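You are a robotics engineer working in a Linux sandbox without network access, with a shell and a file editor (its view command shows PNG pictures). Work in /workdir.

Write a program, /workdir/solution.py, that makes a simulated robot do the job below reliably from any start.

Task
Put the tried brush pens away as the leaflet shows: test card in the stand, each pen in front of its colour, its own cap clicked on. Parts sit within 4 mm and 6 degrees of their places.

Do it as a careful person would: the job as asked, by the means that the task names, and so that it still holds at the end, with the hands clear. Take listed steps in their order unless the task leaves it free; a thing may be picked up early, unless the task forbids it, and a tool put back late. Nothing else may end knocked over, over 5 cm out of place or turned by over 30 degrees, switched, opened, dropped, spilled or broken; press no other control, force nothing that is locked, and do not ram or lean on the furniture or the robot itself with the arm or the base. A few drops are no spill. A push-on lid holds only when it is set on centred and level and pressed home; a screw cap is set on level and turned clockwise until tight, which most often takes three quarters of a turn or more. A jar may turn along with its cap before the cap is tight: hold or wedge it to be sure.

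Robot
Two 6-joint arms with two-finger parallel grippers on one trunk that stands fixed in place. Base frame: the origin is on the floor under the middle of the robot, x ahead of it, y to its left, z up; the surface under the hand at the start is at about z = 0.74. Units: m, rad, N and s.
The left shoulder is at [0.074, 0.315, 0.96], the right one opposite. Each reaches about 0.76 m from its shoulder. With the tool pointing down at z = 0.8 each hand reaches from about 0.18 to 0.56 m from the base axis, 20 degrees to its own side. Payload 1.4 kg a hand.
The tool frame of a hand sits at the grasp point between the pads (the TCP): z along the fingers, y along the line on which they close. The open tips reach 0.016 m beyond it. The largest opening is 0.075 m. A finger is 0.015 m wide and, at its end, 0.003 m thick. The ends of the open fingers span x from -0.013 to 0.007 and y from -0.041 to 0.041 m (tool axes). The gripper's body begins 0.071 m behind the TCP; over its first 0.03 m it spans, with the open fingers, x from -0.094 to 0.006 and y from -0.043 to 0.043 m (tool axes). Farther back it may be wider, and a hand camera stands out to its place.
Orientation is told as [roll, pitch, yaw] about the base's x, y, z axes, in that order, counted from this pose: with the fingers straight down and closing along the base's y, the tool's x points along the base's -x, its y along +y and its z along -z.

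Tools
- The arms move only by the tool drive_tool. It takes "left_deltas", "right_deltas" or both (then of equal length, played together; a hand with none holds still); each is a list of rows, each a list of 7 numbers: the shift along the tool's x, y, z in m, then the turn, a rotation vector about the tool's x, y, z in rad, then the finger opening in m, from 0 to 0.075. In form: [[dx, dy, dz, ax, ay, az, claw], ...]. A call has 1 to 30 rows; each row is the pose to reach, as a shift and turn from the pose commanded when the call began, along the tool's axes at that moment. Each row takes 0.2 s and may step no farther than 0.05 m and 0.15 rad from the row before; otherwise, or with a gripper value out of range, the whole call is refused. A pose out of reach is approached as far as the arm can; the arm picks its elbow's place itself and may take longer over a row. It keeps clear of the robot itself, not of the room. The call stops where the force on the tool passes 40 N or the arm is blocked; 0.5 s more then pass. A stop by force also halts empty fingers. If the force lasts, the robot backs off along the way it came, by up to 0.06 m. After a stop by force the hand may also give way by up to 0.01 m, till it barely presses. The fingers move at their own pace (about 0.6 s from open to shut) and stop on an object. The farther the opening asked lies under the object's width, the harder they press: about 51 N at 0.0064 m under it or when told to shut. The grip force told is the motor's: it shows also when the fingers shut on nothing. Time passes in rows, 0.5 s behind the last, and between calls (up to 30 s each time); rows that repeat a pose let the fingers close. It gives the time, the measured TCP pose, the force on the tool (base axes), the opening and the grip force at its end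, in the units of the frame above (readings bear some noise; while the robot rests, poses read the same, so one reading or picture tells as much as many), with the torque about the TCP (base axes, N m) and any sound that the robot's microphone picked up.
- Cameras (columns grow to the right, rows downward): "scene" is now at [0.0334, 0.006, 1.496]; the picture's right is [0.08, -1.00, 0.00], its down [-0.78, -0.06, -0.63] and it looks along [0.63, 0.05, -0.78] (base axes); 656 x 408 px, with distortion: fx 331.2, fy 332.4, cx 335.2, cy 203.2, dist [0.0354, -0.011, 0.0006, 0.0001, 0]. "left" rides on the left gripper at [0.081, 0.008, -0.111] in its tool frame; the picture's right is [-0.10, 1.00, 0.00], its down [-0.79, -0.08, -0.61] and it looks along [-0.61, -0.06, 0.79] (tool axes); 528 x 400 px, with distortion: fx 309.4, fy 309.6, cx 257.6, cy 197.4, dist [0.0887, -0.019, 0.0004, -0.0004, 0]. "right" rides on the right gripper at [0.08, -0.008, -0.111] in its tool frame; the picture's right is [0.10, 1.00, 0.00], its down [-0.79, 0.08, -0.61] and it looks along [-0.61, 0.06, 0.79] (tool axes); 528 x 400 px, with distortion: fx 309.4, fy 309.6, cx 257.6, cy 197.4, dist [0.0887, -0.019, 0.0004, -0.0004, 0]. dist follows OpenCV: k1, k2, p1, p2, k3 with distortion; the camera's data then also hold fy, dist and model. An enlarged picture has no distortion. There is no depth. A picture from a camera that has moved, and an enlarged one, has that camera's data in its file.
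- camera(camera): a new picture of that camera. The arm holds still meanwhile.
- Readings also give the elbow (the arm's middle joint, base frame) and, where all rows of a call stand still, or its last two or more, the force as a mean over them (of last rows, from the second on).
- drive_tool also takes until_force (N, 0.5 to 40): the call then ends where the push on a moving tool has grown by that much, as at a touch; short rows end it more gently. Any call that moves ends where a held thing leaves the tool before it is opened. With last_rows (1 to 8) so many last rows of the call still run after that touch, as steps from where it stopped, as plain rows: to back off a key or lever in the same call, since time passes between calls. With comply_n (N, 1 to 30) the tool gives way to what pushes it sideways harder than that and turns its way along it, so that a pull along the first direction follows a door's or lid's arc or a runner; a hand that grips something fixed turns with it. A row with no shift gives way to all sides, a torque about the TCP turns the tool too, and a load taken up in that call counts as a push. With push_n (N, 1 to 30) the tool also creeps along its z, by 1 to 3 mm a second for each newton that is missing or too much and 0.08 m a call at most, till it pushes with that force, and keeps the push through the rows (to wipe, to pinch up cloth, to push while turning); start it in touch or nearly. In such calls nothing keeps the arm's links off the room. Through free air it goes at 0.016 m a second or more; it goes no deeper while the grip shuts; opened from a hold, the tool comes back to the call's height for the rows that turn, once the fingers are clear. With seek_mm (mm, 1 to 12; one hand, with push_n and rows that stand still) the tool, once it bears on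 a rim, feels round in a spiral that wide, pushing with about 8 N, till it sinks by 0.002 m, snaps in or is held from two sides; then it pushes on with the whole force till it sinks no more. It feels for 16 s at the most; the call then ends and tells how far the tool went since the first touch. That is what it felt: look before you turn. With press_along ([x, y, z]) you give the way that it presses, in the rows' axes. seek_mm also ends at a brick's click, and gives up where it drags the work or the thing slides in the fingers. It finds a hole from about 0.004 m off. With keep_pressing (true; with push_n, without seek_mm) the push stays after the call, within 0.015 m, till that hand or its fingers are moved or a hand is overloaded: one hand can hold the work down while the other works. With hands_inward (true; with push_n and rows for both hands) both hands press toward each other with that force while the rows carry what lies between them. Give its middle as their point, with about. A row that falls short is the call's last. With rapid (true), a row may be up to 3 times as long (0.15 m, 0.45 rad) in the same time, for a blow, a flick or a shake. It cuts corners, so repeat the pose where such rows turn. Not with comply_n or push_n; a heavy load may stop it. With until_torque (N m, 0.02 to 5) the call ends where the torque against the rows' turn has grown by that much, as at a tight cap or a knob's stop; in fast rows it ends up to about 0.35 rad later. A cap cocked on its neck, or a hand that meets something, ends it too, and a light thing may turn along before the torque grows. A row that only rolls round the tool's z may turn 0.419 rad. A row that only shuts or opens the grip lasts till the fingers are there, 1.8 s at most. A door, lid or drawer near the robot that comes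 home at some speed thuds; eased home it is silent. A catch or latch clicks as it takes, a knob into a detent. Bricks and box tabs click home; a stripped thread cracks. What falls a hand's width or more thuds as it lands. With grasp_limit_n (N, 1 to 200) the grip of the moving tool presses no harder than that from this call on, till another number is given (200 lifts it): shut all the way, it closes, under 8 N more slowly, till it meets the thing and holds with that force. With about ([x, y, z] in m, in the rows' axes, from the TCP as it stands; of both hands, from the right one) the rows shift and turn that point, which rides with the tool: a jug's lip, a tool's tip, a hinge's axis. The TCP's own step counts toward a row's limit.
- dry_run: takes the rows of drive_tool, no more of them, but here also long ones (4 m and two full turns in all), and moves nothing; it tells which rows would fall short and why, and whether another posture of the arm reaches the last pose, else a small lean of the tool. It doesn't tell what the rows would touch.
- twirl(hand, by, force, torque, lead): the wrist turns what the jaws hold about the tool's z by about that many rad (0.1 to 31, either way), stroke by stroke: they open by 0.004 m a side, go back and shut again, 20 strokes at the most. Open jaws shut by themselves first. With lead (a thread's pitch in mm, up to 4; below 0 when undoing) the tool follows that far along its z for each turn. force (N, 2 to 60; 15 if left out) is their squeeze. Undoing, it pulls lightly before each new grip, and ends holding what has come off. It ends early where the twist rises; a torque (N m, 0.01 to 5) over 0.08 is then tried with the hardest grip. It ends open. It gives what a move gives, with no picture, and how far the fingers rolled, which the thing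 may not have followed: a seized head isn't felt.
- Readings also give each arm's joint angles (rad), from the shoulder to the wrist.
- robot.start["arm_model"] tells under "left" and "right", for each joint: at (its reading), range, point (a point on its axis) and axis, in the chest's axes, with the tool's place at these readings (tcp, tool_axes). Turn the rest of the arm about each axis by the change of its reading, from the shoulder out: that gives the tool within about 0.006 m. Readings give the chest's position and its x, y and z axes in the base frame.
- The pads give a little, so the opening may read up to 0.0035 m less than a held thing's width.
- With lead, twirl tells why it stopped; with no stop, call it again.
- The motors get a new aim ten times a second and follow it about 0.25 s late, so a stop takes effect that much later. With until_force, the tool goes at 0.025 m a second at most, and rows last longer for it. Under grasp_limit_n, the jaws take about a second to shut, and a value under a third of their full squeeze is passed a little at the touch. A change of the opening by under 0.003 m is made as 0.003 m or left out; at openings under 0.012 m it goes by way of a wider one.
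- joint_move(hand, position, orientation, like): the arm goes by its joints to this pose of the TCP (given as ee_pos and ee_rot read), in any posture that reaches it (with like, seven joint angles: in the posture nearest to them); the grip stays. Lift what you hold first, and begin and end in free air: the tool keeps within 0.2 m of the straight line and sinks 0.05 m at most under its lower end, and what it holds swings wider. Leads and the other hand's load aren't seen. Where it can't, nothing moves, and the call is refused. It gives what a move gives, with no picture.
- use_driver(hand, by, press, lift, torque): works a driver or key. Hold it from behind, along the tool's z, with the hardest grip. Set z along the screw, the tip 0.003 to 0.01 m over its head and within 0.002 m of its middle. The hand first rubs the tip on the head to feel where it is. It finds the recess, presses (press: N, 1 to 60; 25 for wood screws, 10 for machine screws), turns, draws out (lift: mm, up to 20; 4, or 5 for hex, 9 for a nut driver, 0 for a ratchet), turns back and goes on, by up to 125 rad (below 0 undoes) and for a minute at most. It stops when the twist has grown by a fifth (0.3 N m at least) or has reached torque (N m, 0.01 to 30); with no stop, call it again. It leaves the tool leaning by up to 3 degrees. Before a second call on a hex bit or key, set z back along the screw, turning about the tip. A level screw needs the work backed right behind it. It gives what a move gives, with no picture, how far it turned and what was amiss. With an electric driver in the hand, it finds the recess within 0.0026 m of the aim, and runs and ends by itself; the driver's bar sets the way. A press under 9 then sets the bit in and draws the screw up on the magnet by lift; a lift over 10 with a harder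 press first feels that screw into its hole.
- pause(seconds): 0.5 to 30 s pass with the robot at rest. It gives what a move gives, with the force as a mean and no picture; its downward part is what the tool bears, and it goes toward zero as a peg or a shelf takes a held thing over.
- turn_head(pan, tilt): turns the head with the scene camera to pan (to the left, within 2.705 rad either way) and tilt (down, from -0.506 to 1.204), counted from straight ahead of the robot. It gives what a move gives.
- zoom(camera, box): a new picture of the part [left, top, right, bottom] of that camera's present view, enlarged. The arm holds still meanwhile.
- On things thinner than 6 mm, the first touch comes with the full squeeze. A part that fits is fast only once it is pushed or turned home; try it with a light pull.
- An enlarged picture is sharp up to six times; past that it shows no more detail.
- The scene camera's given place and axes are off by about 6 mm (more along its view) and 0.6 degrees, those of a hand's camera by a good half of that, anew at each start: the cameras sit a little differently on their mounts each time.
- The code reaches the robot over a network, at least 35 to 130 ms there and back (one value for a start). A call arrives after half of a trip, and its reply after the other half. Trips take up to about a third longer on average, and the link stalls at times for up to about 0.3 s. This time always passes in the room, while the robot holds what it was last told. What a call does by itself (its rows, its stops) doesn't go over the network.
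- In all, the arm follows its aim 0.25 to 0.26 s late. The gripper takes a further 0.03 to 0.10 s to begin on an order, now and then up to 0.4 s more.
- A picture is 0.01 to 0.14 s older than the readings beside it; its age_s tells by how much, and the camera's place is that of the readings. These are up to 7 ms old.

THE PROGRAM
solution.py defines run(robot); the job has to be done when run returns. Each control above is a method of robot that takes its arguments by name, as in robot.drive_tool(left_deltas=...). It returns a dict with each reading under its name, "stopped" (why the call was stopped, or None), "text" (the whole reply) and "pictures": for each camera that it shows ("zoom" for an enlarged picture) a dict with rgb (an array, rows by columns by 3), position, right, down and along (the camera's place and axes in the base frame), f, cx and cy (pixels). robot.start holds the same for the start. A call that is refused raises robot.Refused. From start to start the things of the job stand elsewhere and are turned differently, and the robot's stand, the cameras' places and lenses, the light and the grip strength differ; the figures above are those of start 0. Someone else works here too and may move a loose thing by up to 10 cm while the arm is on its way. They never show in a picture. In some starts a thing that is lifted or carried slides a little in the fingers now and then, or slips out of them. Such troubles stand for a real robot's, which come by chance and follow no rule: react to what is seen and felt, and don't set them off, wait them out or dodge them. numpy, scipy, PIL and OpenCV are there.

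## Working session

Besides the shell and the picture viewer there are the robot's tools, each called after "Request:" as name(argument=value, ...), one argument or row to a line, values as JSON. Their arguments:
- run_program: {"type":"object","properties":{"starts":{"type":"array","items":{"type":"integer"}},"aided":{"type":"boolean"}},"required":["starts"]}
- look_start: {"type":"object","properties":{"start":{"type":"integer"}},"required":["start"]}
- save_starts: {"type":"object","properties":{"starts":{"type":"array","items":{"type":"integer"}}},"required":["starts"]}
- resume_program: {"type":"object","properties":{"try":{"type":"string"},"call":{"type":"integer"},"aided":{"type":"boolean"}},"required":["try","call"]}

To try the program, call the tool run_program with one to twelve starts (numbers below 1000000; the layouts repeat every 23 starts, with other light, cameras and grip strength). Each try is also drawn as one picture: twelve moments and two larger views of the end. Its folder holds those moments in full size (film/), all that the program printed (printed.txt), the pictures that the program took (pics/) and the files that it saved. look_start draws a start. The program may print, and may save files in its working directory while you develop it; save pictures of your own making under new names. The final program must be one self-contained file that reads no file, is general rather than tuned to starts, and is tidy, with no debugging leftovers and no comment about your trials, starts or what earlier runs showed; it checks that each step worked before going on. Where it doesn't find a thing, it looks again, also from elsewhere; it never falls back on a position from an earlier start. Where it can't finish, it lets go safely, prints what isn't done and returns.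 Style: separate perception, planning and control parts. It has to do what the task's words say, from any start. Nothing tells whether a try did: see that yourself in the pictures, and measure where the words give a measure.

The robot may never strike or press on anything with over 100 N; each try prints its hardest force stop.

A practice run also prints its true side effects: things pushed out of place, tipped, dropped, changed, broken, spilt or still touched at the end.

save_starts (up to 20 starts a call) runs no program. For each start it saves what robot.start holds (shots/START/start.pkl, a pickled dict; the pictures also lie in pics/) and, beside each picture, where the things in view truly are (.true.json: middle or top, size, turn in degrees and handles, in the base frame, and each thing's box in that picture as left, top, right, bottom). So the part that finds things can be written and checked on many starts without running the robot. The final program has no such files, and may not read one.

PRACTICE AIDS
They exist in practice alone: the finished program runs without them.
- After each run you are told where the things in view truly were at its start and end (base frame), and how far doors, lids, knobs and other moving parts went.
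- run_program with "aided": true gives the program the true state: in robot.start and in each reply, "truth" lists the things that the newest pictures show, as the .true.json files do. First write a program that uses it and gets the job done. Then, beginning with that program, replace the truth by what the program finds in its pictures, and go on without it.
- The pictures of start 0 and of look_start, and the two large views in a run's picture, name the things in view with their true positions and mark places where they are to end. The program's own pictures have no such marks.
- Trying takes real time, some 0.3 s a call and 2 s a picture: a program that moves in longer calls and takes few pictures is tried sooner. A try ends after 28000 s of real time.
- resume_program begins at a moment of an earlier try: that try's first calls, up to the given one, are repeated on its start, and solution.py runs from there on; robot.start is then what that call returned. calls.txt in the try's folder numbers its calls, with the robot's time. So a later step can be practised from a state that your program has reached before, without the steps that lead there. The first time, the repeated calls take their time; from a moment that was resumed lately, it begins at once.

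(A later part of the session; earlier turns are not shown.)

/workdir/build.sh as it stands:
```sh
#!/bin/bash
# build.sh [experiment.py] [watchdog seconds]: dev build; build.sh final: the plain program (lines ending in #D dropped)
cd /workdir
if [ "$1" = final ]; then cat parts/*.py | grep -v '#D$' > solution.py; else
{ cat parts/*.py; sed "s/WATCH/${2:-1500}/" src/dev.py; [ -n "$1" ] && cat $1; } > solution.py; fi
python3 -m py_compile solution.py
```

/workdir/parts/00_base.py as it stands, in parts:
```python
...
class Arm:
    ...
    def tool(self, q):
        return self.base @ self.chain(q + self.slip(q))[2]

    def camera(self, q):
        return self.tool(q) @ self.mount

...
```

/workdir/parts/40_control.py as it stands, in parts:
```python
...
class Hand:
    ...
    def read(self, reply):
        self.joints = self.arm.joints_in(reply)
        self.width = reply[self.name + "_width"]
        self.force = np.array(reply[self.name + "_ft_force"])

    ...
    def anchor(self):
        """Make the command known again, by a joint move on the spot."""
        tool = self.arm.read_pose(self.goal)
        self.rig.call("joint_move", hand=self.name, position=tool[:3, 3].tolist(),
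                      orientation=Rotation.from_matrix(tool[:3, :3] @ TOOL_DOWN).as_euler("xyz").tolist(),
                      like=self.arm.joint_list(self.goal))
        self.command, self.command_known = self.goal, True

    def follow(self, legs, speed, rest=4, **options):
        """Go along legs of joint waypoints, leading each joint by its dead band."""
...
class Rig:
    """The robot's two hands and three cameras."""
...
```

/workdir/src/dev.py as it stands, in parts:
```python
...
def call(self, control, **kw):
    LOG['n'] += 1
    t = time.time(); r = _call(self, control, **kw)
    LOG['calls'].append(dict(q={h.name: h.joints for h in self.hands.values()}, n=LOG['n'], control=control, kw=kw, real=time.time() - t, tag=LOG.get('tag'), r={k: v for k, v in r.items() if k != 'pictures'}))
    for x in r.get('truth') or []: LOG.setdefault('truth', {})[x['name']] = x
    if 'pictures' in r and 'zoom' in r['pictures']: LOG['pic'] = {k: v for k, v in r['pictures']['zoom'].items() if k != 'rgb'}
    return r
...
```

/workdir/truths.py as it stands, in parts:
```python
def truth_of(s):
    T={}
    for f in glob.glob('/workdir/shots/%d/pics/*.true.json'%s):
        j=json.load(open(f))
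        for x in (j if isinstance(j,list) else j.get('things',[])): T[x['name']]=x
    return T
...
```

```bash
cd /workdir && cat parts/60_job.py; cat src/dev.py
```

```text
class Job(Workplace):
    """Taking, passing on and mounting the parts."""

    def plan_for(self, part):
        arms = {name: hand.arm for name, hand in self.rig.hands.items()}
        things = self.things(without=part)
        return Plan(arms, part.kind, self.stand @ part.seat, ROOM + things, self.middle,
                    free_spots(part.kind, self.stand, things))

    @property
    def middle(self):
        """Where the hands meet."""
        return np.array([self.stand[0, 3] - 0.18, 0.0, 0.95])

    def holder(self, part):
        return next((hand for hand in self.rig.hands.values() if hand.load is part), None)

    def check_hold(self, hand):
        if not hand.holds(hand.load.kind):
            raise Setback("the %s is not in the %s hand" % (hand.load.name, hand.name))

    # ---- short moves

    def move(self, hand, tool, speed=0.05, rest=4):
        """Take a hand straight to a pose."""
        stopped = hand.glide(tool, speed, rest)
        if stopped:
            raise Setback("the %s hand was stopped: %s" % (hand.name, stopped))

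    def close_in(self, hand, entry, tool):
        """Bring open fingers along their length to an entry pose, on to a pose, and shut them."""
        self.move(hand, backed(entry, 0.028))
        hand.settle()
        self.move(hand, entry, 0.04)
        note('  close_in', hand.name, 'miss', mm(hand.miss()))  #D
        if norm(hand.miss()) > 0.007:
            raise Setback("the %s hand's fingers have met something" % hand.name)
        if travel_between(entry, tool) > 0.002:
            self.move(hand, tool, 0.03)
        hand.set_opening(0.0)

    def withdraw(self, hand):
        """Draw a hand out of a tight place: back, up or both, as it stays clearest."""
        tool, shape, obstacles = hand.tool, self.carried(hand), self.obstacles(hand)
        ways = np.array([shifted(backed(tool, back), up * UP) for back, up in
                         ((STANDOFF, 0), (0.035, 0), (0, 0.045), (0.03, 0.03), (0.015, 0.03), (0.02, 0), (0, 0.02))])
        stages = np.array([between(tool, way, [0.2, 0.4, 0.7, 1.0]) for way in ways])
        merit = shape.clearance(stages, obstacles, 0.012).sum(1) - 0.0005 * np.arange(len(ways))
        self.move(hand, ways[np.argmax(merit + np.minimum(hand.arm.solve(stages)[1].min(1), 0))], rest=0)

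    def let_go(self, hand, opening):
        """Open the fingers and draw them back."""
        hand.load = None
        hand.set_opening(opening)
        way = backed(hand.tool, STANDOFF)
        if hand.arm.solve(way)[1] > 0:
            self.move(hand, way, rest=0)
        else:
            self.withdraw(hand)

    # ---- looking at held parts

    def look_at_load(self, hand, camera, slack):
        view = self.rig.look(camera, place(hand.tool @ hand.grip, hand.load.kind.corners), 0.02)
        view.slack = slack
        return view

    def measure_grip(self, hand, views):
        """Measure how a part lies between the pads, with the hand's camera and some other views."""
        part = hand.load
        if part.kind is not CARD:
            views = [self.look_at_load(hand, hand.name, 0.0003), *views]
        frame = hand.tool @ HANDLINGS[part.kind].squared(hand.grip)
        results = []
        for width, random in ((1.0, None), (3.0, self.random)):
            guess = Guess(frame, hand.tool, [0.004 * width, 0.0005, 0.004 * width], [0.012, 0.06 * width, 0.012])
            results.append(measure(views, part.kind, part.colour, guess, random))
            if results[-1][1].support > 0.65:
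                break
        frame, fit = max(results, key=lambda result: result[1].count)
        note('  grip', desc(hand.grip, part), '->', desc(inverse(hand.tool) @ frame, part), len(results), '%.2f' % fit.support, off(self, part, frame))  #D
        if fit.support < 0.35:
            raise Setback("the %s does not show in the %s hand" % (part.name, hand.name))
        hand.grip = inverse(hand.tool) @ frame

    def watch(self, holder, points, directions):
        """Bring the free hand to where it sees some points from about one of some directions.

        Returns the cameras to look with.
        """
        hand, middle = self.rig.other(holder), points.mean(0)
        q = viewpoints(hand.arm, self.rig.lenses[hand.name], points, self.carried(hand), self.obstacles(hand),
                       self.random, (0.14, 0.42), 0.035, 12000)
        if not len(q):
            return [holder.name, "scene"]
        eyes = hand.arm.camera(q)[:, :3, 3]
        merit = ((unit(eyes - middle) @ np.transpose(directions)).max(1) - 2.5 * norm(eyes - middle)
                 - 0.2 * joint_distance(q, hand.joints))
        screen = arm_shape(holder.arm, holder.joints, holder.width) + self.things()
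        best = np.argsort(-merit)[:60]
        hidden = np.array([screen.hides(eye, points, 0.003).mean() for eye in eyes[best]])
        self.travel(hand, q[best[np.argmax(merit[best] - 2 * hidden)]])
        return [holder.name, "scene", hand.name]

    def sight_over_stand(self, hand, cameras, points):
        """The pose of a held part, measured against the stand near some points."""
        part, views = hand.load, []
        expected = hand.tool @ hand.grip
        for camera in cameras:
            view = self.rig.look(camera, points, 0.012 if camera == "scene" else 0.04, self.things_in_stand())
            register_near(view, self.stand, points.mean(0), part.kind.shape.at(expected))
            views.append(view)
        results = []
        for width, random in ((1.0, None), (3.0, self.random)):
            guess = Guess(expected, hand.tool, [0.003 * width, 0.002, 0.003 * width], [0.008, 0.03 * width, 0.008])
            results.append(measure(views, part.kind, part.colour, guess, random))
            if results[-1][1].support > 0.65:
                break
        frame, fit = max(results, key=lambda result: result[1].count)
        note('  sight', ' '.join('%s%.1f:%d/%d' % (v.camera[0], v.slack * 1e3, a.sum(), s.sum()) for v, a, s in zip(views, fit.agree, fit.sought)), len(results), mm(fit.x[:6]), off(self, part, frame))  #D
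        if fit.support < 0.35:
            raise Setback("the %s does not show in the %s hand" % (part.name, hand.name))
        return frame

    def take_aim(self, hand, cameras, points):
        """Correct a grip by a sighting over the stand; tells whether it was about as planned."""
        planned, hand.grip = hand.grip, inverse(hand.tool) @ self.sight_over_stand(hand, cameras, points)
        return travel_between(inverse(planned), inverse(hand.grip)) < 0.012

    # ---- the steps

    def look_closely(self, part, hand, overview):
        """Measure a resting part anew, from the hand that is about to take it."""
        if part.kind is CARD:
            view = self.rig.look("scene", part.corners, 0.03)
            frame, fit = measure([view], CARD, "any", card_guess(part.frame))
            found = fit.support > 0.5 or not view.shows(place(part.frame, CARD.squares)).sum() > 1
        else:
            view = self.rig.look(hand.name, part.corners, 0.02)
            view.slack, overview.slack = 0.0003, 0.003
            frame, quality = pin_down([view, overview], part.kind, part.colour, [part.frame], self.random)
            found = quality > 1.0 and likeness([view], part.kind, part.colour, frame[None])[0] > 0.4
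        note('  seen', found, frame is not None and (mm(frame[:3, 3] - part.frame[:3, 3]), off(self, part, frame)))  #D
        part.frame = frame if found else None
        if not found:
            raise Setback("the %s is not where it was" % part.name)

    def pick(self, part, plan):
        """Take a part from where it rests, after a close look."""
        hands, seen_by = self.rig.hands, None
        overview = self.rig.look("scene", part.corners, 0.02)
        for _ in range(4):
            way = plan.best_pick(part.frame, {name: hands[name].joints for name in HANDS}, part.failed_picks)
            if way is None:
                raise Setback("no way to take the %s" % part.name)
            hand = hands[way.hand]
            standoffs = backed(way.entry, np.array([[1.0], [0.8], [0.6]]) * STANDOFF)
            standoff = standoffs[np.argmax(np.minimum(hand.arm.solve(standoffs)[1], 0.01))]
            if seen_by is hand and travel_between(hand.tool, standoff) < 0.035:
                break
            self.travel(hand, hand.arm.solve(standoff)[0], opening=way.opening)
            self.look_closely(part, hand, overview)
            seen_by = hand
        else:
            raise Setback("no steady view of the %s" % part.name)
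        note('pick', part.name, hand.name, '%.2f' % way.cost, desc(way.grip, part), '%.3f' % way.opening, 'dip %.0f' % np.degrees(np.arcsin(-way.tool[2, 2])))  #D
        hand.opening = way.opening
        part.failed_picks.append(way.tool)
        frame, part.frame = part.frame, None
        self.close_in(hand, way.entry, way.tool)
        hand.load, hand.grip = part, inverse(hand.tool) @ (way.tool @ way.grip if part.kind is CARD else frame)
        self.check_hold(hand)
        if travel_between(way.tool, way.exit) > 0.002:
            self.move(hand, way.exit, 0.03)
        if part.kind is CARD and in_rest(frame):
            self.furniture["card rest"] = CARD_REST.at(hand.tool @ hand.grip)
        lifted = shifted(hand.tool, np.array([[LIFT], [0.03]]) * UP)
        self.move(hand, lifted[np.argmax(np.minimum(hand.arm.solve(lifted)[1], 0.0))])
        self.check_hold(hand)
        self.measure_grip(hand, [self.look_at_load(hand, "scene", 0.003)])
        part.failed_picks.clear()

    def hand_over(self, giver, new_grip):
        """Pass a part to the other hand; tells whether the arms can meet for it."""
        part, taker = giver.load, self.rig.other(giver)
        handling = HANDLINGS[part.kind]
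        joints = find_meeting(giver.arm, taker.arm, handling, giver.grip, new_grip, self.middle,
                              ROOM + self.things(), self.random)
        if joints is None:
            return False
        self.travel(giver, joints[0])
        self.check_hold(giver)
        tool, planned = taker.arm.tool(joints[1]), giver.grip
        overview = self.look_at_load(giver, "scene", 0.003)
        self.travel(taker, taker.arm.solve(backed(tool, STANDOFF))[0], opening=handling.wide)
        view = self.look_at_load(giver, "scene" if part.kind is CARD else taker.name, 0.002)
        self.measure_grip(giver, [view, overview])
        if travel_between(giver.tool @ planned @ inverse(new_grip), giver.tool @ giver.grip @ inverse(new_grip)) > 0.02:
            return True
        frame = giver.tool @ giver.grip
        if part.kind is not CARD:
            view.slack = 0.0003
            frame = measure([view], part.kind, part.colour, Guess(frame, tool, 0.0018, 0.006))[0]
        tool = handling.nearest_tool(frame, new_grip, tool)
        self.close_in(taker, tool, tool)
        if not taker.holds(part.kind):
            self.let_go(taker, handling.wide)
            raise Setback("the %s hand missed the %s" % (taker.name, part.name))
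        taker.load, taker.grip = part, inverse(taker.tool) @ frame
        self.let_go(giver, handling.wide)
        self.check_hold(taker)
        cameras = ["scene"] if part.kind is CARD else ["scene", giver.name]
        self.measure_grip(taker, [self.look_at_load(taker, camera, 0.003) for camera in cameras])
        return True

    def put_down(self, hand, tool):
        """Set a part on the table, where the tool's pose has it."""
        part, spot = hand.load, tool @ hand.grip
        self.travel(hand, hand.arm.solve(shifted(tool, 0.03 * UP))[0])
        self.check_hold(hand)
        self.measure_grip(hand, [self.look_at_load(hand, "scene", 0.003)])
        self.move(hand, shifted(HANDLINGS[part.kind].nearest_tool(spot, hand.grip, tool), -0.002 * UP), 0.03)
        part.frame = spot
        self.let_go(hand, HANDLINGS[part.kind].wide)
        return True

    def mount(self, hand, tool):
        """Lower a pen into its hole or a cap onto its pen, and leave it there."""
        part = hand.load
        handling, goal = HANDLINGS[part.kind], self.stand @ part.seat

        def at(height, aside=np.zeros(3)):
            return handling.nearest_tool(shifted(goal, height * UP + aside), hand.grip, tool)

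        def height():
            return (hand.tool @ hand.grip)[2, 3] - goal[2, 3]

        self.travel(hand, hand.arm.solve(at(handling.entry + 0.012))[0])
        self.check_hold(hand)
        points = goal[:3, 3] + handling.entry * UP + box_corners([-0.008, -0.008, 0.002], [0.008, 0.008, 0.045])
        cameras = self.watch(hand, points, [hand.tool[:3, 1], -hand.tool[:3, 1]])
        self.rig.sounds.clear()
        low = handling.entry - 0.009 if part.kind is PEN else 0.008
        for attempt in range(8):
            if not self.take_aim(hand, cameras, points):
                return True
            aside = 0.0012 * (attempt > 1) * about(2, 2.4 * attempt)[0]
            self.move(hand, at(handling.entry + 0.006, aside), 0.03)
            hand.settle(hand.grip[:3, 3], 0.002)
            miss = hand.miss(hand.grip[:3, 3])  #D
            self.move(hand, at(low, aside), 0.025)
            note('  down', mm(miss), mm(hand.miss(hand.grip[:3, 3])), hand.force)  #D
            self.check_hold(hand)
            if height() < low + 0.005:
                break
            self.move(hand, shifted(hand.tool, (handling.entry + 0.009 - height()) * UP), 0.04)
        else:
            raise Setback("the %s does not go into its place" % part.name)
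        self.move(hand, shifted(hand.tool, (0.002 - height()) * UP), 0.03)
        home = part.kind is PEN or self.click_on(hand)
        part.frame, part.placed = goal, home
        self.let_go(hand, handling.loose)
        note('  left', true_of(part) and (true_of(part)['centre'], true_of(part)['tilt']))  #D
        return True

    def slot_in(self, hand, tool):
        """Work the card into the slot, the corner under the hand first, and leave it there."""
        card, handling = hand.load, HANDLINGS[CARD]
        side = 1.0 if pinched_at(hand.grip)[1] >= 0 else -1.0
        lean = -turn_of((inverse(self.stand) @ tool @ hand.grip)[:3, :3])[1]
        corners = np.outer([side, -side], [0, CARD_LENGTH / 2, 0])
        tilted, deep = (handling.TILT, handling.INSET), min(depth_at(lean) + 0.002, 0.008)

        def at(*arguments):
            return self.stand @ card_in_slot(side, lean, *arguments) @ inverse(hand.grip)

        def levelled_in():
            """With the near corner in, slide it to the slot's end and lower the far one."""
            for press in (0.002, 0.003, 0.004, 0.0):
                self.check_hold(hand)
                self.take_aim(hand, cameras, points)
                depths = -place(inverse(self.stand) @ hand.tool @ hand.grip, corners)[:, 2]
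                note('  depths', '%.0f' % np.degrees(lean), mm(depths), hand.force)  #D
                if depths[0] < 0.0012 or depths[1] > 0.0008 or not press:
                    return depths.min() > 0.0008
                self.move(hand, [at(deep, 0.8 * handling.TILT, -press), at(deep, -0.008, 0.0005 - press)], 0.02)

        self.travel(hand, hand.arm.solve(at(-0.012, *tilted))[0])
        self.check_hold(hand)
        points = place(self.stand, box_corners([0, -0.02 * side, 0], [SLOT_X, side * CARD_LENGTH / 2, 0.115]))
        cameras = self.watch(hand, points, [self.stand[:3, :3] @ unit([-0.55, -0.75 * side, 0.35])])
        cameras.remove(hand.name)
        for _ in range(10):
            if not self.take_aim(hand, cameras, points):
                return True
            self.move(hand, at(-0.006, *tilted, 0.003), 0.03)
            hand.settle(place(hand.grip, corners[0]), 0.002)
            self.move(hand, [at(depth, *tilted, aside) for depth, aside in handling.SWEEPS], 0.012)
            if levelled_in():
                break
            self.move(hand, [shifted(hand.tool, 0.014 * UP), at(-0.012, *tilted)], 0.03)
            self.check_stand()
        else:
            raise Setback("the card does not go into the slot")
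        if depth_at(lean) > 0.01:
            self.move(hand, at(depth_at(lean)), 0.03)
        if lean > 0.03:
            upright = self.stand @ card_in_slot(side, -0.015, min(depth_at(lean) + 0.003, SLOT_DEPTH))
            hand.set_opening(handling.wide)
            self.rig.look(cameras[-1], points, 0.03)  #D
            self.move(hand, handling.follow_through(hand.arm, upright, hand.grip, lean), 0.025)
            self.rig.look(cameras[-1], points, 0.03); note('  through', true_of(card)['centre'], true_of(card)['tilt'], hand.force)  #D
        card.frame, card.placed = self.stand @ card.seat, True
        self.let_go(hand, handling.wide)
        return True

    def click_on(self, hand):
        """Press the cap down, ever harder, until it clicks; tells whether it did."""
        def clicked():
            return any("snap" in sound or "click" in sound for sound in self.rig.sounds)

        for force in (10, 16, 21, 26, 31):
            if clicked() or hand.push(hand.grip[:3, 3], -force * UP):
                break
            note('  press', force, hand.force, self.rig.sounds, true_of(hand.load) and (true_of(hand.load)['centre'], true_of(hand.load)['tilt']))  #D
        hand.push(hand.grip[:3, 3], 0 * UP)
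        return clicked()

    def recover(self):
        """After a setback: give up what is no longer held, and get the hands clear."""
        for hand in self.rig.hands.values():
            with contextlib.suppress(Setback):
                if hand.load and not hand.holds(hand.load.kind):
                    hand.load = None
                if not hand.load and hand.opening == 0:
                    hand.set_opening(0.03)
                if self.carried(hand).clearance(hand.tool, self.obstacles(hand)) < 0.01:
                    self.withdraw(hand)

    def advance(self, part):
        """Take the next step with a part."""
        hand = self.holder(part)
        if hand is None:
            self.survey()
            if part.frame is None:
                raise Setback("the %s is not in sight" % part.name)
            return self.pick(part, self.plan_for(part))
        steps = {"mount": self.slot_in if part.kind is CARD else self.mount,
                 "hand over": self.hand_over, "put down": self.put_down}
        for _, step, target in self.plan_for(part).next_steps(hand.name, hand.grip)[:8]:
            note(step, hand.name, '%.2f' % _, desc(target if step == 'hand over' else hand.grip, part))  #D
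            if steps[step](hand, target):
                return
        raise Setback("no way on with the %s" % part.name)

    def put_away(self, part):
        """Take a part step by step to its place, as far as that goes."""
        setbacks = 0
        for _ in range(20):
            try:
                self.advance(part)
            except Setback as setback:
                note('SETBACK', setback)  #D
                part.trouble = str(setback)
                setbacks += 1
                self.recover()
            if part.placed or setbacks > (5 if self.holder(part) else 2):
                break
        note('DONE', part.name, part.placed, true_of(part) and (true_of(part)['centre'], true_of(part)['tilt']))  #D

    def empty_hands(self):
        """Put down what the hands still hold."""
        for hand in self.rig.hands.values():
            for _ in range(3):
                if hand.load:
                    try:
                        plan = self.plan_for(hand.load)
                        self.put_down(hand, plan.way_down(hand.name, hand.grip))
                    except Setback:
                        self.recover()

    def due(self, parts):
        """Those of some parts that are still to be put away, in the best order."""
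        ready = [part for part in parts if not part.placed
                 and (part.kind is not CAP or self.pens[self.caps.index(part)].placed)]
        return sorted(ready, key=lambda part: (part.frame is None or part.frame[2, 2] < 0.9, -part.seat[1, 3]))

    def work(self):
        self.get_to_know()
        save_state(self, 'known')  #D
        for parts in [self.card], self.pens, self.caps:
            for _ in range(3):
                for part in self.due(parts):
                    self.put_away(part)
                    self.empty_hands()
            save_state(self, parts[0].kind.name)  #D


def run(robot):
    job = Job(robot)
    try:
        job.work()
        job.park_hands()
    except Setback as setback:
        print("Stopped:", setback)
    for part in job.parts:
        if not part.placed:
            print("Not done: the %s is not in its place (%s)." % (part.name, part.trouble))


# ---- development only
import faulthandler, pickle, time, traceback, os
faulthandler.dump_traceback_later(WATCH, exit=True)
np.set_printoptions(precision=4, suppress=True, linewidth=170)
LOG = dict(views=[], calls=[], n=0)
_call, _look = Rig.call, Rig.look
def call(self, control, **kw):
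    LOG['n'] += 1
    t = time.time(); r = _call(self, control, **kw)
    LOG['calls'].append(dict(q={h.name: h.joints for h in self.hands.values()}, n=LOG['n'], control=control, kw=kw, real=time.time() - t, tag=LOG.get('tag'), r={k: v for k, v in r.items() if k != 'pictures'}))
    for x in r.get('truth') or []: LOG.setdefault('truth', {})[x['name']] = x
    if 'pictures' in r and 'zoom' in r['pictures']: LOG['pic'] = {k: v for k, v in r['pictures']['zoom'].items() if k != 'rgb'}
    return r
def look(self, camera, points, margin=0.01, screen=Shape()):
    v = _look(self, camera, points, margin, screen)
    LOG['views'].append(dict(n=LOG['n'], camera=camera, pic=LOG['pic'], frame=v.frame, white=self.whites[camera], screen=(v.screen.solids, v.screen.balls), tag=LOG.get('tag'),
                             joints={h.name: h.joints for h in self.hands.values()}, widths={h.name: h.width for h in self.hands.values()},
                             errors={h.name: h.arm.errors for h in self.hands.values()}, truth=self.reply.get('truth'), loads={h.name: (h.load.name, h.grip) for h in self.hands.values() if h.load}))
    v.n = LOG['n']
    return v
Rig.call, Rig.look = call, look
def dump(): pickle.dump(LOG, open('log.pkl', 'wb'))
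class _P(pickle.Pickler):
    def persistent_id(self, o):
        if isinstance(o, type) and globals().get(o.__name__) is o and o.__module__ == __name__: return o.__name__
        for k in ('PEN', 'CAP', 'CARD'):
            if o is globals().get(k, self): return k
class _U(pickle.Unpickler):
    def persistent_load(self, k): return globals()[k]
def save_state(job, name):
    robot = job.rig.robot; job.rig.robot = None
    with open('state_%s.pkl' % name, 'wb') as f: _P(f).dump((job, LOG['n']))
    job.rig.robot = robot
    note('state', name)
def load_state(robot, path):
    job, LOG['n'] = _U(open(path, 'rb')).load(); job.rig.robot = robot
    return job

def true_of(part): return LOG.get('truth', {}).get({'pen': '%s brush pen', 'cap': '%s pen cap', 'card': 'pen test card%.0s'}[part.kind.name] % part.colour)
def off(job, part, frame):
    x = true_of(part); st = LOG.get('truth', {}).get('pink pen stand')
    if not x or not st: return ''
    W = pose(np.eye(3), np.array(st['centre']) + [-0.0178, 0, 0.02]) @ inverse(job.stand)
    mid = CARD.middle if part.kind is CARD else np.array([0, 0, part.kind.length / 2])
    return 'err%s tilt %.1f/%s' % (((place(W @ frame, mid) - x['centre']) * 1e3).round().astype(int), np.degrees(np.arccos(min(1, (W @ frame)[2, 2]))), x['tilt'])
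def desc(H, part=None):
    p = pinched_at(H); t = inverse(H)
    if part.kind is CARD: return 'y%.0f z%.0f a%.1f f%+.0f' % (p[1] * 1e3, p[2] * 1e3, np.degrees(np.arctan2(t[1, 2], -t[2, 2])), t[0, 1])
    return 'phi%.0f s%.0f' % (np.degrees(np.arctan2(H[0, 2], H[2, 2])), place(inverse(H), PAD)[2] * 1e3)
NOTES = open('notes.txt', 'w')
def note(*a):
    t = [c['r']['time'] for c in LOG['calls'][-5:] if 'time' in c['r']]
    print('#%d %.0fs' % (LOG['n'], t[-1] if t else 0), *a, file=NOTES, flush=True)
def mm(v): return (np.asarray(v) * 1e3).round(1)

_send = Hand.send
def send(self, rows, **o):
    r = _send(self, rows, **o); LOG.setdefault('sends', []).append(dict(n=LOG['n'], hand=self.name, rows=np.array(rows), q=self.joints, goal=self.goal, o=o, known=self.command_known)); return r
Hand.send = send
```

```bash
cd /workdir && cat t15.py; echo ------; cat lib.py; echo ------; cat sync.py; echo -----; cat truths.py; ls; ls shots | head -30
```

```text
exec(open('lib.py').read());exec(open('truths.py').read())
from multiprocessing import Pool
H=HANDLINGS[CARD];t=time.time();print(len(H.grips),np.isfinite(H.passes).mean(),time.time()-t)
def one(s):
    rng=np.random.default_rng(0);arms={n:Arm(n) for n in HANDS}
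    T=truth_of(s);sx,sy=T['pink pen stand']['centre'][:2] if 'pink pen stand' in T else STANDS[s]
    stand=pose(position=[sx-.0178,sy,.78]);F=card_frame(T['pen test card'])
    O=ROOM+STAND.at(stand)+LEAFLET.at(pose(position=[sx+.18,sy+.05,0]))+CARD_REST.at(F)
    mid=np.array([stand[0,3]-.18,0,.95]);t=time.time()
    pl=Plan(arms,CARD,stand@card_in_slot(1,0,SLOT_DEPTH),O,mid,[]);t1=time.time()-t
    p=pl.best_pick(F,{n:np.zeros(6) for n in HANDS},[])
    if p is None: return '%d NONE'%s
    o='%d (%.2f %.2f) %.1fs pick %s %.1f %s sw%.0f'%(s,sx,sy,t1,p.hand[0],p.cost,cdesc(p.grip),np.degrees(gap(F,p.tool@p.grip)[5]));name,g=p.hand,p.grip
    for k in range(5):
        for j,(c,st,tg) in enumerate(pl.next_steps(name,g)[:8]):
            if st=='mount': return o+' | M lean%.0f c%.1f'%(-np.degrees(gap(stand,tg@g)[4]),c)
            oth=HANDS[name=='left']
            if find_meeting(arms[name],arms[oth],H,g,tg,mid,O,rng) is not None: name,g=oth,tg;o+=' | %s%s %s'%('!'*j,name[0],cdesc(g));break
        else: return o+' STUCK'
    return o
if len(sys.argv)>1 and sys.argv[1]=="p":
    import cProfile,pstats;pr=cProfile.Profile();pr.enable();print(one(5));pr.disable();pstats.Stats(pr).sort_stats("cumtime").print_stats(14)
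else:
    for s in range(23): print(one(s),flush=True)
------
import glob,pickle,sys,json,time
for _f in sorted(glob.glob('/workdir/parts/*.py')): exec(compile(open(_f).read(),_f,'exec'))
np.set_printoptions(precision=4,suppress=True,linewidth=170)
from PIL import Image
def load_log(run):
    d=sorted(glob.glob('/workdir/runs/%s*'%run),key=len)[0];L=pickle.load(open(d+'/log.pkl','rb'));L['dir']=d;return L
def view_of(L,e):
    F=sorted(glob.glob(L['dir']+'/pics/*_zoom.png'),key=lambda f:int(f.split('/')[-1].split('_')[0]));f=F[[x['n'] for x in L['views']].index(e['n'])-len(L['views'])]
    v=View(dict(e['pic'],rgb=np.array(Image.open(f).convert('RGB'))),e['frame'],e['white'],Shape(*e['screen']),e['camera']);v.n=e['n'];return v
def show(views,marks=None,out='/tmp/m.png',cols=3,scale=0.8):
    ims=[]
    for k,v in enumerate(views):
        im=np.ascontiguousarray((v.rgb*235).clip(0,255).astype('u1'))
        if marks:
            for P,c in marks(k,v):
                for p in v.project(np.reshape(P,(-1,3))):
                    if abs(p).max()<5000: cv2.circle(im,tuple((p*8).round().astype(int)),9,c,-1,cv2.LINE_AA,3)
        cv2.putText(im,str(getattr(v,'n',k)),(3,16),0,0.55,(255,0,255),1);ims.append(cv2.resize(im,None,fx=scale,fy=scale,interpolation=cv2.INTER_AREA))
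    h=max(i.shape[0] for i in ims);w=max(i.shape[1] for i in ims);M=np.zeros((h*((len(ims)+cols-1)//cols),w*min(cols,len(ims)),3),'u1')
    for k,i in enumerate(ims): M[k//cols*h:k//cols*h+i.shape[0],k%cols*w:k%cols*w+i.shape[1]]=i
    cv2.imwrite(out,M[...,::-1])
import os
if os.path.exists('/tmp/m.png'): os.remove('/tmp/m.png')
class _U(pickle.Unpickler):
    def persistent_load(self,k): return globals()[k]
def load_job(run,name='known'):
    d=sorted(glob.glob('/workdir/runs/%s*'%run),key=len)[0];return _U(open(d+'/state_%s.pkl'%name,'rb')).load()[0]
------
exec(open('lib.py').read())
for run in sys.argv[1:]:
    L=load_log(run);C={c['n']:c for c in L['calls']};a={n:Arm(n) for n in HANDS};bad={n:False for n in HANDS};last={}
    for s in L['sends']:
        h=s['hand'];r=s['rows']
        if len(r)<2 or norm(r[-1]-r[-2])>1e-9: continue
        d=norm(gap(a[h].read_pose(s['q']),a[h].read_pose(r[-1]))[:3]);F=norm(C[s['n']]['r'][h+'_ft_force'])
        if F<7:
            b=d>(0.008 if bad[h] else 0.013)
            if b!=bad[h]: print(run,h,'#%d'%s['n'],'off' if b else 'ok',round(d*1e3),(r[-1]-s['q']).round(3),'prev',last.get(h))
            bad[h]=b;last[h]=s['n']
-----
def truth_of(s):
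    T={}
    for f in glob.glob('/workdir/shots/%d/pics/*.true.json'%s):
        j=json.load(open(f))
        for x in (j if isinstance(j,list) else j.get('things',[])): T[x['name']]=x
    return T
STANDS={0:(.55,.13),1:(.65,-.02),5:(.65,-.02),10:(.6,-.02),15:(.6,.08),17:(.65,.03),19:(.55,-.02),20:(.65,-.02)}
def card_frame(x): return pose(about(2,np.radians(x['yaw']+90)),[*x['centre'][:2],.746])
def cdesc(H):
    p=pinched_at(H);t=inverse(H);return 'y%.0f z%.0f a%.0f f%+.0f'%(p[1]*1e3,p[2]*1e3,np.degrees(np.arctan2(t[1,2],-t[2,2])),t[0,1])
V0.pkl
__pycache__
build.sh
calls.py
e1.py
e10.py
e11.py
e12.py
e13.py
e2.py
e3.py
e4.py
e5.py
e6.py
e7.py
e8.py
e9.py
ed.py
fitm.py
fitm2.py
g0.py
g1.py
geo.py
geo2.py
hull.py
k0.py
lag.py
lib.py
mock.py
mont.py
ov.py
parts
pics
runs
sfm.py
shots
sim.py
solution.py
src
stands0.json
start0
sync.py
t1.py
t10.py
t11.py
t12.py
t13.py
t14.py
t15.py
t2.py
t3.py
t4.py
t5.py
t6.py
t7.py
t8.py
t9.py
t9b.py
tr.py
tr2.py
truths.py
0
1
10
11
12
13
14
15
16
17
18
19
2
20
21
22
3
4
5
6
7
8
9
```

```bash
cd /workdir; python3 - <<'E'
exec(open('lib.py').read());exec(open('truths.py').read())
T=truth_of(3)
for k,v in T.items(): print(k,{a:b for a,b in v.items() if a not in('name','box')})
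E
```

```text
pen test card {'centre': [0.743, -0.272, 0.808], 'size': [0.25, 0.003, 0.124], 'yaw': -62.0, 'tilt': 2, 'foot_top_z': [0.746, 0.87]}
red brush pen {'centre': [0.539, 0.331, 0.76], 'size': [0.014, 0.014, 0.132], 'yaw': -102.0, 'tilt': 90, 'foot_top_z': [0.752, 0.768]}
orange brush pen {'centre': [0.507, 0.175, 0.76], 'size': [0.014, 0.014, 0.132], 'yaw': -102.0, 'tilt': 90, 'foot_top_z': [0.752, 0.768]}
yellow brush pen {'centre': [0.523, 0.253, 0.76], 'size': [0.014, 0.014, 0.132], 'yaw': -102.0, 'tilt': 90, 'foot_top_z': [0.752, 0.768]}
green brush pen {'centre': [0.547, 0.371, 0.76], 'size': [0.014, 0.014, 0.132], 'yaw': -102.0, 'tilt': 90, 'foot_top_z': [0.752, 0.768]}
blue brush pen {'centre': [0.515, 0.214, 0.76], 'size': [0.014, 0.014, 0.132], 'yaw': -102.0, 'tilt': 90, 'foot_top_z': [0.752, 0.768]}
purple brush pen {'centre': [0.531, 0.292, 0.76], 'size': [0.014, 0.014, 0.132], 'yaw': -102.0, 'tilt': 90, 'foot_top_z': [0.752, 0.768]}
red pen cap {'centre': [0.417, -0.206, 0.77], 'size': [0.015, 0.015, 0.045], 'yaw': -87.0, 'tilt': 0, 'foot_top_z': [0.748, 0.793]}
orange pen cap {'centre': [0.464, -0.153, 0.77], 'size': [0.015, 0.015, 0.045], 'yaw': -87.0, 'tilt': 0, 'foot_top_z': [0.748, 0.793]}
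yellow pen cap {'centre': [0.414, -0.156, 0.77], 'size': [0.015, 0.015, 0.045], 'yaw': -87.0, 'tilt': 0, 'foot_top_z': [0.748, 0.793]}
green pen cap {'centre': [0.452, -0.227, 0.755], 'size': [0.015, 0.015, 0.045], 'yaw': -129.0, 'tilt': 113, 'foot_top_z': [0.737, 0.773]}
blue pen cap {'centre': [0.411, -0.106, 0.77], 'size': [0.015, 0.015, 0.045], 'yaw': -87.0, 'tilt': 0, 'foot_top_z': [0.748, 0.793]}
purple pen cap {'centre': [0.461, -0.104, 0.77], 'size': [0.015, 0.015, 0.045], 'yaw': -87.0, 'tilt': 0, 'foot_top_z': [0.748, 0.793]}
notched pen rest {'centre': [0.51, 0.276, 0.749], 'size': [0.25, 0.09, 0.019], 'yaw': -102.0, 'tilt': 0, 'foot_top_z': [0.74, 0.759]}
wooden peg board {'centre': [0.439, -0.155, 0.75], 'size': [0.14, 0.09, 0.02], 'yaw': -87.0, 'tilt': 0, 'foot_top_z': [0.74, 0.76]}
pink pen stand {'centre': [0.65, 0.03, 0.76], 'size': [0.276, 0.086, 0.04], 'yaw': -90.0, 'tilt': 0, 'foot_top_z': [0.74, 0.779]}
```

```bash
cd /workdir && ls runs/018_start10/ runs/018_start10/film; head -c 5000 runs/018_start10/notes.txt; cat runs/018_start10/printed.txt | head
```

```text
runs/018_start10/:
calls.txt
film
film.png
log.pkl
notes.txt
pics
printed.txt
solution.py
state_cap.pkl
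state_card.pkl
state_known.pkl
state_pen.pkl

runs/018_start10/film:
00_0s.png
01_51s.png
02_96s.png
03_128s.png
04_195s.png
05_280s.png
06_396s.png
07_555s.png
08_768s.png
09_902s.png
10_1058s.png
11_1184s.png
#57 141s seek red pen 1.80 err[2 0 0] tilt 90.3/90
#57 141s seek yellow pen 1.79 err[ 1  0 -1] tilt 90.1/90
#57 141s seek green pen 1.77 err[1 0 0] tilt 90.3/90
#57 141s seek blue pen 1.85 err[0 0 0] tilt 90.1/90
#57 141s seek purple pen 1.88 err[ 1 -1 -1] tilt 90.1/90
#59 145s seek orange pen 1.72 err[2 1 1] tilt 90.1/90
#61 151s seek red cap 1.87 err[1 0 0] tilt 88.0/90
#61 151s seek orange cap 1.76 err[ 0  2 -1] tilt 112.5/112
#61 151s seek yellow cap 1.77 err[0 0 1] tilt 0.3/0
#61 151s seek green cap 1.81 err[ 1  1 -1] tilt 90.8/90
#61 151s seek blue cap 1.77 err[ 1  1 -1] tilt 0.1/0
#61 151s seek purple cap 1.75 err[ 0  1 -1] tilt 0.1/0
#61 151s state known
#64 163s stand [-0.  -0.   0.1]
#69 171s   seen True (array([-0.7,  0.3, -0. ]), 'err[1 0 0] tilt 2.9/2')
#69 171s pick card right 2.23 y-113 z85 a75.0 f-1 0.075 dip 16
#71 177s   close_in right miss [0.1 0.5 1. ]
#75 185s   grip y-112 z84 a75.3 f-1 -> y-112 z86 a73.9 f-1 1 1.00 err[0 0 1] tilt 4.3/4
#75 185s mount right 0.77 y-112 z86 a73.9 f-1
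#80 203s   sight s0.3:43/43 l0.4:75/87 1 [ 0.6  0.2  0.  -1.2  2.8 -1.3] err[1 0 1] tilt 8.6/9
#86 216s   sight s0.3:42/42 l0.4:71/83 1 [ 0.2 -0.5 -0.9 -0.4  0.2  2.9] err[0 0 1] tilt 9.6/10
#86 216s   depths 9 [  7.5 -11.8] [ 5.5 -1.   2.6]
#89 220s   sight s0.3:42/42 l0.4:68/82 1 [ -0.4   1.3   3.1   2.7 -17.4  -1.3] err[1 0 1] tilt 9.2/10
#89 220s   depths 9 [ 6.8 -0.4] [-1.2  0.8 -1.1]
#92 225s   sight s0.3:44/44 l0.4:70/84 1 [ 0.2 -0.3 -1.4  0.2  0.6 -0.5] err[0 0 1] tilt 8.7/9
#92 225s   depths 9 [7.1 7.3] [-1.3  1.7  0.1]
#96 232s   through [0.628, -0.02, 0.813] 1 [-3.9  0.6 -0.4]
#98 235s DONE card True ([0.627, -0.02, 0.813], 1)
#98 235s state card
#103 249s stand [-0.1 -0.  -0.2]
#108 256s   seen True (array([-0.3, -2.5,  1. ]), 'err[ 1 -2  0] tilt 90.8/90')
#108 256s pick red pen left 1.33 phi-45 s45 0.032 dip 46
#111 264s   close_in left miss [-0.3  0.   0.1]
#115 268s   grip phi-45 s46 -> phi-45 s46 1 0.75 err[ 1 -1  1] tilt 90.7/90
#115 268s hand over left 1.00 phi-135 s82
#120 280s   grip phi-45 s46 -> phi-45 s46 1 0.83 err[0 1 2] tilt 78.8/79
#123 288s   close_in right miss [-0.9  0.4 -0. ]
#129 293s   grip phi-135 s82 -> phi-135 s81 1 0.81 err[1 2 0] tilt 78.6/79
#129 293s mount right 0.00 phi-135 s81
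#135 310s   sight r0.4:56/75 s0.3:17/17 l0.3:71/79 1 [-0.2  0.3 -1.4 -2.7  1.3  2.7] err[0 0 1] tilt 0.5/0
#137 315s   down [-0.5  0.6  0.3] [-1.8  0.1  1.6] [-2.3 -1.5  1.2]
#140 322s   left ([0.582, 0.085, 0.817], 0)
#140 322s DONE red pen True ([0.582, 0.085, 0.817], 0)
#143 333s stand [ 0. -0.  0.]
#148 340s   seen True (array([ 0.5, -2.7, -1.3]), 'err[ 2 -2 -1] tilt 90.7/90')
#148 340s pick orange pen left 1.34 phi-45 s45 0.032 dip 46
#150 346s   close_in left miss [ 0.7 -1.1  1.1]
#154 350s   grip phi-45 s43 -> phi-42 s45 2 0.57 err[ 1  0 -2] tilt 93.4/90
#154 350s hand over left 1.00 phi-135 s82
#159 363s   grip phi-42 s45 -> phi-46 s44 1 0.73 err[ 0 -1  1] tilt 68.5/69
#162 371s   close_in right miss [-0.2  0.9 -0.3]
#168 376s   grip phi-135 s83 -> phi-134 s81 1 0.67 err[ 1  1 -1] tilt 68.7/69
#168 376s mount right 0.00 phi-134 s81
#174 391s   sight r0.4:56/75 s0.3:18/22 l0.3:48/78 1 [-0.5 -1.3 -1.  -3.7 -0.2  4. ] err[1 0 1] tilt 0.3/0
#176 396s   down [-0.2  1.2 -0.5] [-0.5  0.5 -0.7] [-2.8 -3.6 -0.5]
#179 403s   left ([0.582, 0.042, 0.817], 0)
#179 403s DONE orange pen True ([0.582, 0.042, 0.817], 0)
#182 414s stand [-0.  -0.   0.2]
#187 419s   seen True (array([ 1. , -2.1,  1. ]), 'err[ 2 -2  0] tilt 90.8/90')
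#187 419s pick yellow pen left 1.38 phi-45 s45 0.032 dip 46
#190 427s   close_in left miss [-0.8 -0.2  0.8]
#194 432s   grip phi-45 s46 -> phi-45 s47 1 0.70 err[ 1 -2  1] tilt 90.6/90
#194 432s hand over left 1.01 phi-135 s82
#199 444s   grip phi-45 s47 -> phi-45 s48 1 0.69 err[-1  0  1] tilt 63.7/63
#202 452s   close_in right miss [-1.3  0.   0.1]
#208 457s   grip phi-135 s83 -> phi-134 s82 1 0.79 err[1 1 1] tilt 63.8/64
#208 457s mount right 0.00 phi-134 s82
#214 474s   sight r0.4:50/76 s0.3:0/0 l0.3:56/79 1 [-0.3 -0.1 -1.3 -0.8  6.7  0.9] err[1 0 2] tilt 0.7/0
#217 482s   down [-1.4 -0.4 -1.9] [ 0.6  0.3 -0.2] [-0.4 -0.6  0.3]
#220 488s   left ([0.581, 0.001, 0.817], 0)
#220 488s DONE yellow pen True ([0.581, 0.001, 0.817], 0)
#223 498s stand [-0.1 -0.   0.8]
#228 504s   seen True (array([ 1.1, -2.8, -0.3]), 'err[ 3 -3 -1] tilt 90.5/90')
#228 504s pick green pen left 1.35 phi-45 s45 0.032 dip 45
#230 510s   close_in left miss [-0.8 -1.  -0.4]
#234 514s   grip phi-45 s45 -> phi-45 s45 1 0.77 err[ 2 -1  1] tilt 90.9/90
#234 514s hand over left 1.00 phi-135 s82
#239 527s   grip phi-45 s45 -> phi-45 s46 1 0.85 err[0 0 2] tilt 78.4/78
#242 535s   close_in right miss [-0.7  0.2 -0.2]
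#248 541s   grip phi-135 s83 -> phi-135 s82 1 0.81 err[ 1  2 -1] tilt 78.1/78
#248 541s mount right 0.00 phi-135 s82
#253 550s   sight r0.4:54/76 s0.3:0/0 l0.3:65/79 1 [ 0.5  0.3 -2.8 -3.   0.3  3. ] err[1 0 1] tilt 0.7/0
#255 555s   down [0.5 1.1 1.2] [ 0.   0.6 -0.2] [-0.7  0.   0.7]
#258 562s   le
```

View /workdir/runs/018_start10/film.png

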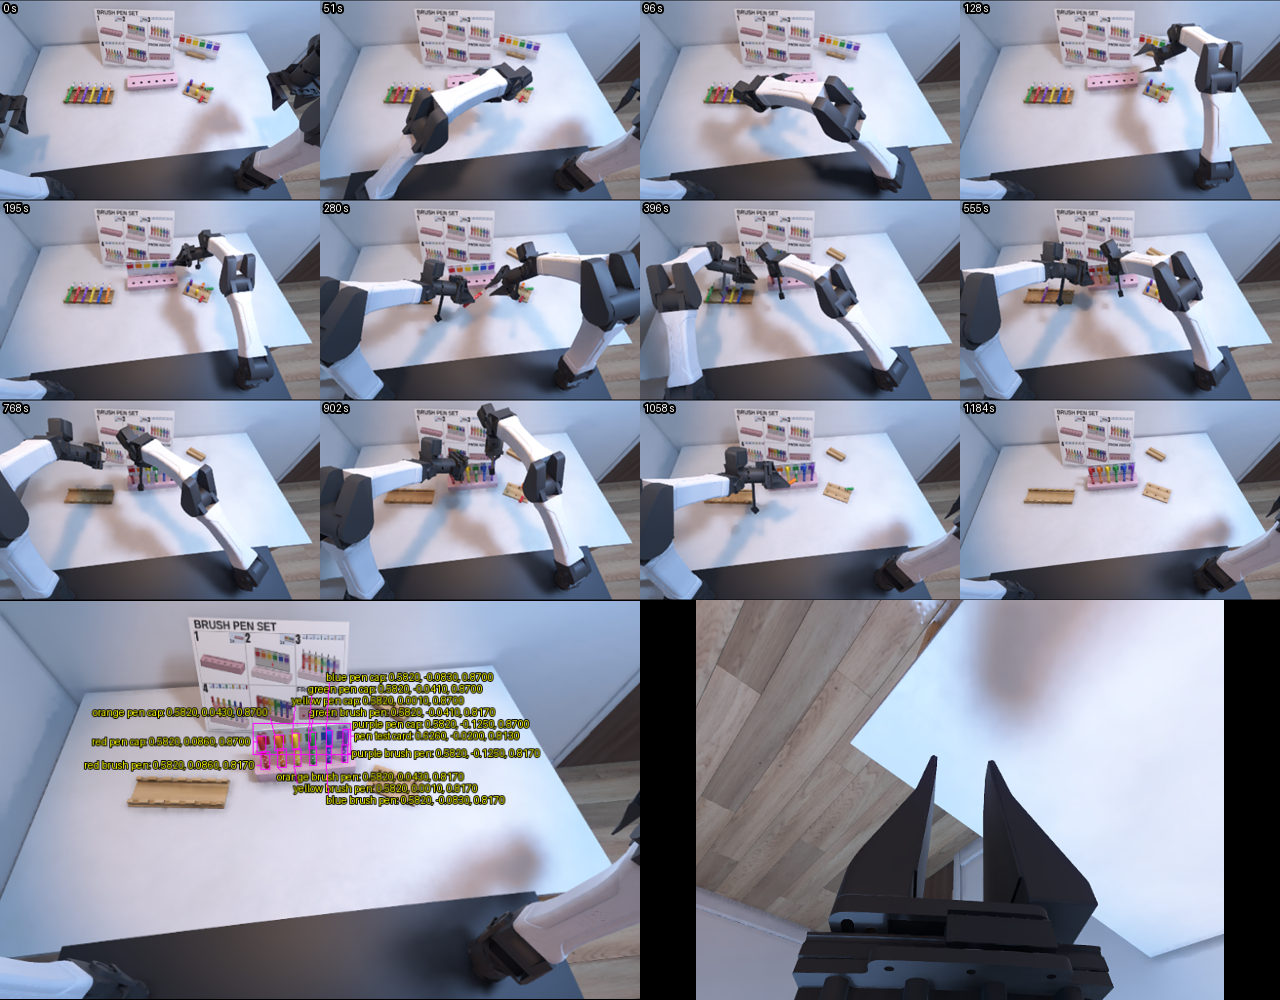

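```bash
cd /workdir && cat > e13.py <<'E'
def run(robot):
    rig=Rig(robot); h=rig.hands['left']; h.anchor()
    for q in ([0.3,0.3,1.3,0.0,-1.4,1.5],[-0.3,0.3,1.3,0.0,-1.4,1.5],[-0.3,0.3,1.3,0.0,-1.4,-1.5]):
        q=np.array(q); print(h.follow([(h.goal,q)],0.2), h.tool[:3,3], h.arm.camera(h.joints)[:3,2])
        rig.call('camera',camera='left')
E
./build.sh e13.py 300
```

```text
(no output)
```

Request:
run_program(
  starts=[0],
  aided=true,
)

```text
start 0: the program ran to its end; ended at 20 s after 9 calls; force stops 0; side effects: none; picture: runs/020_start0/film.png
truly, at the start (base frame, m): pen test card middle [0.577, -0.154, 0.808], turned -85.0 degrees; red brush pen middle [0.553, 0.522, 0.76], turned -92.0 degrees; orange brush pen middle [0.547, 0.363, 0.76], turned -92.0 degrees; yellow brush pen middle [0.55, 0.443, 0.76], turned -92.0 degrees; green brush pen middle [0.554, 0.562, 0.76], turned -92.0 degrees; blue brush pen middle [0.548, 0.403, 0.76], turned -92.0 degrees; purple brush pen middle [0.551, 0.482, 0.76], turned -92.0 degrees; red pen cap middle [0.358, -0.084, 0.77], turned -128.0 degrees; orange pen cap middle [0.424, -0.062, 0.755], turned 123.0 degrees; yellow pen cap middle [0.389, -0.045, 0.77], turned -128.0 degrees; green pen cap middle [0.398, -0.115, 0.77], turned -128.0 degrees; blue pen cap middle [0.42, -0.005, 0.77], turned -128.0 degrees; purple pen cap middle [0.459, -0.036, 0.77], turned -128.0 degrees; notched pen rest middle [0.533, 0.463, 0.749], turned -92.0 degrees; wooden peg board middle [0.409, -0.06, 0.75], turned -128.0 degrees
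truly, at the end (base frame, m): pen test card middle [0.577, -0.154, 0.808], turned -85.0 degrees; red brush pen middle [0.553, 0.522, 0.76], turned -92.0 degrees; orange brush pen middle [0.547, 0.363, 0.76], turned -92.0 degrees; yellow brush pen middle [0.55, 0.443, 0.76], turned -92.0 degrees; green brush pen middle [0.554, 0.562, 0.76], turned -92.0 degrees; blue brush pen middle [0.548, 0.403, 0.76], turned -92.0 degrees; purple brush pen middle [0.551, 0.482, 0.76], turned -92.0 degrees; red pen cap middle [0.358, -0.084, 0.77], turned -128.0 degrees; orange pen cap middle [0.424, -0.062, 0.755], turned 123.0 degrees; yellow pen cap middle [0.389, -0.045, 0.77], turned -128.0 degrees; green pen cap middle [0.398, -0.115, 0.77], turned -128.0 degrees; blue pen cap middle [0.42, -0.005, 0.77], turned -128.0 degrees; purple pen cap middle [0.459, -0.036, 0.77], turned -128.0 degrees; wooden peg board middle [0.409, -0.06, 0.75], turned -128.0 degrees
None [0.5771 0.2953 1.2521] [-0.1924 -0.9813  0.0018]
None [0.4822 0.0039 1.2524] [-0.7187 -0.6953  0.0018]
None [0.3964 0.016  1.256 ] [ 0.4872 -0.8704  0.0706]
```

```bash
cd /workdir && ls runs/020_start0/pics; python3 - <<'E'
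import glob,cv2,numpy as np
F=sorted(glob.glob('/workdir/runs/020_start0/pics/*left.png'))[-3:];print(F)
cv2.imwrite('/tmp/m.png',np.hstack([cv2.rotate(cv2.imread(f),cv2.ROTATE_90_CLOCKWISE) for f in F]))
E
```

```text
000_left.json
000_left.png
000_right.json
000_right.png
000_scene.json
000_scene.png
005_left.json
005_left.png
008_left.json
008_left.png
012_left.json
012_left.png
['/workdir/runs/020_start0/pics/005_left.png', '/workdir/runs/020_start0/pics/008_left.png', '/workdir/runs/020_start0/pics/012_left.png']
```

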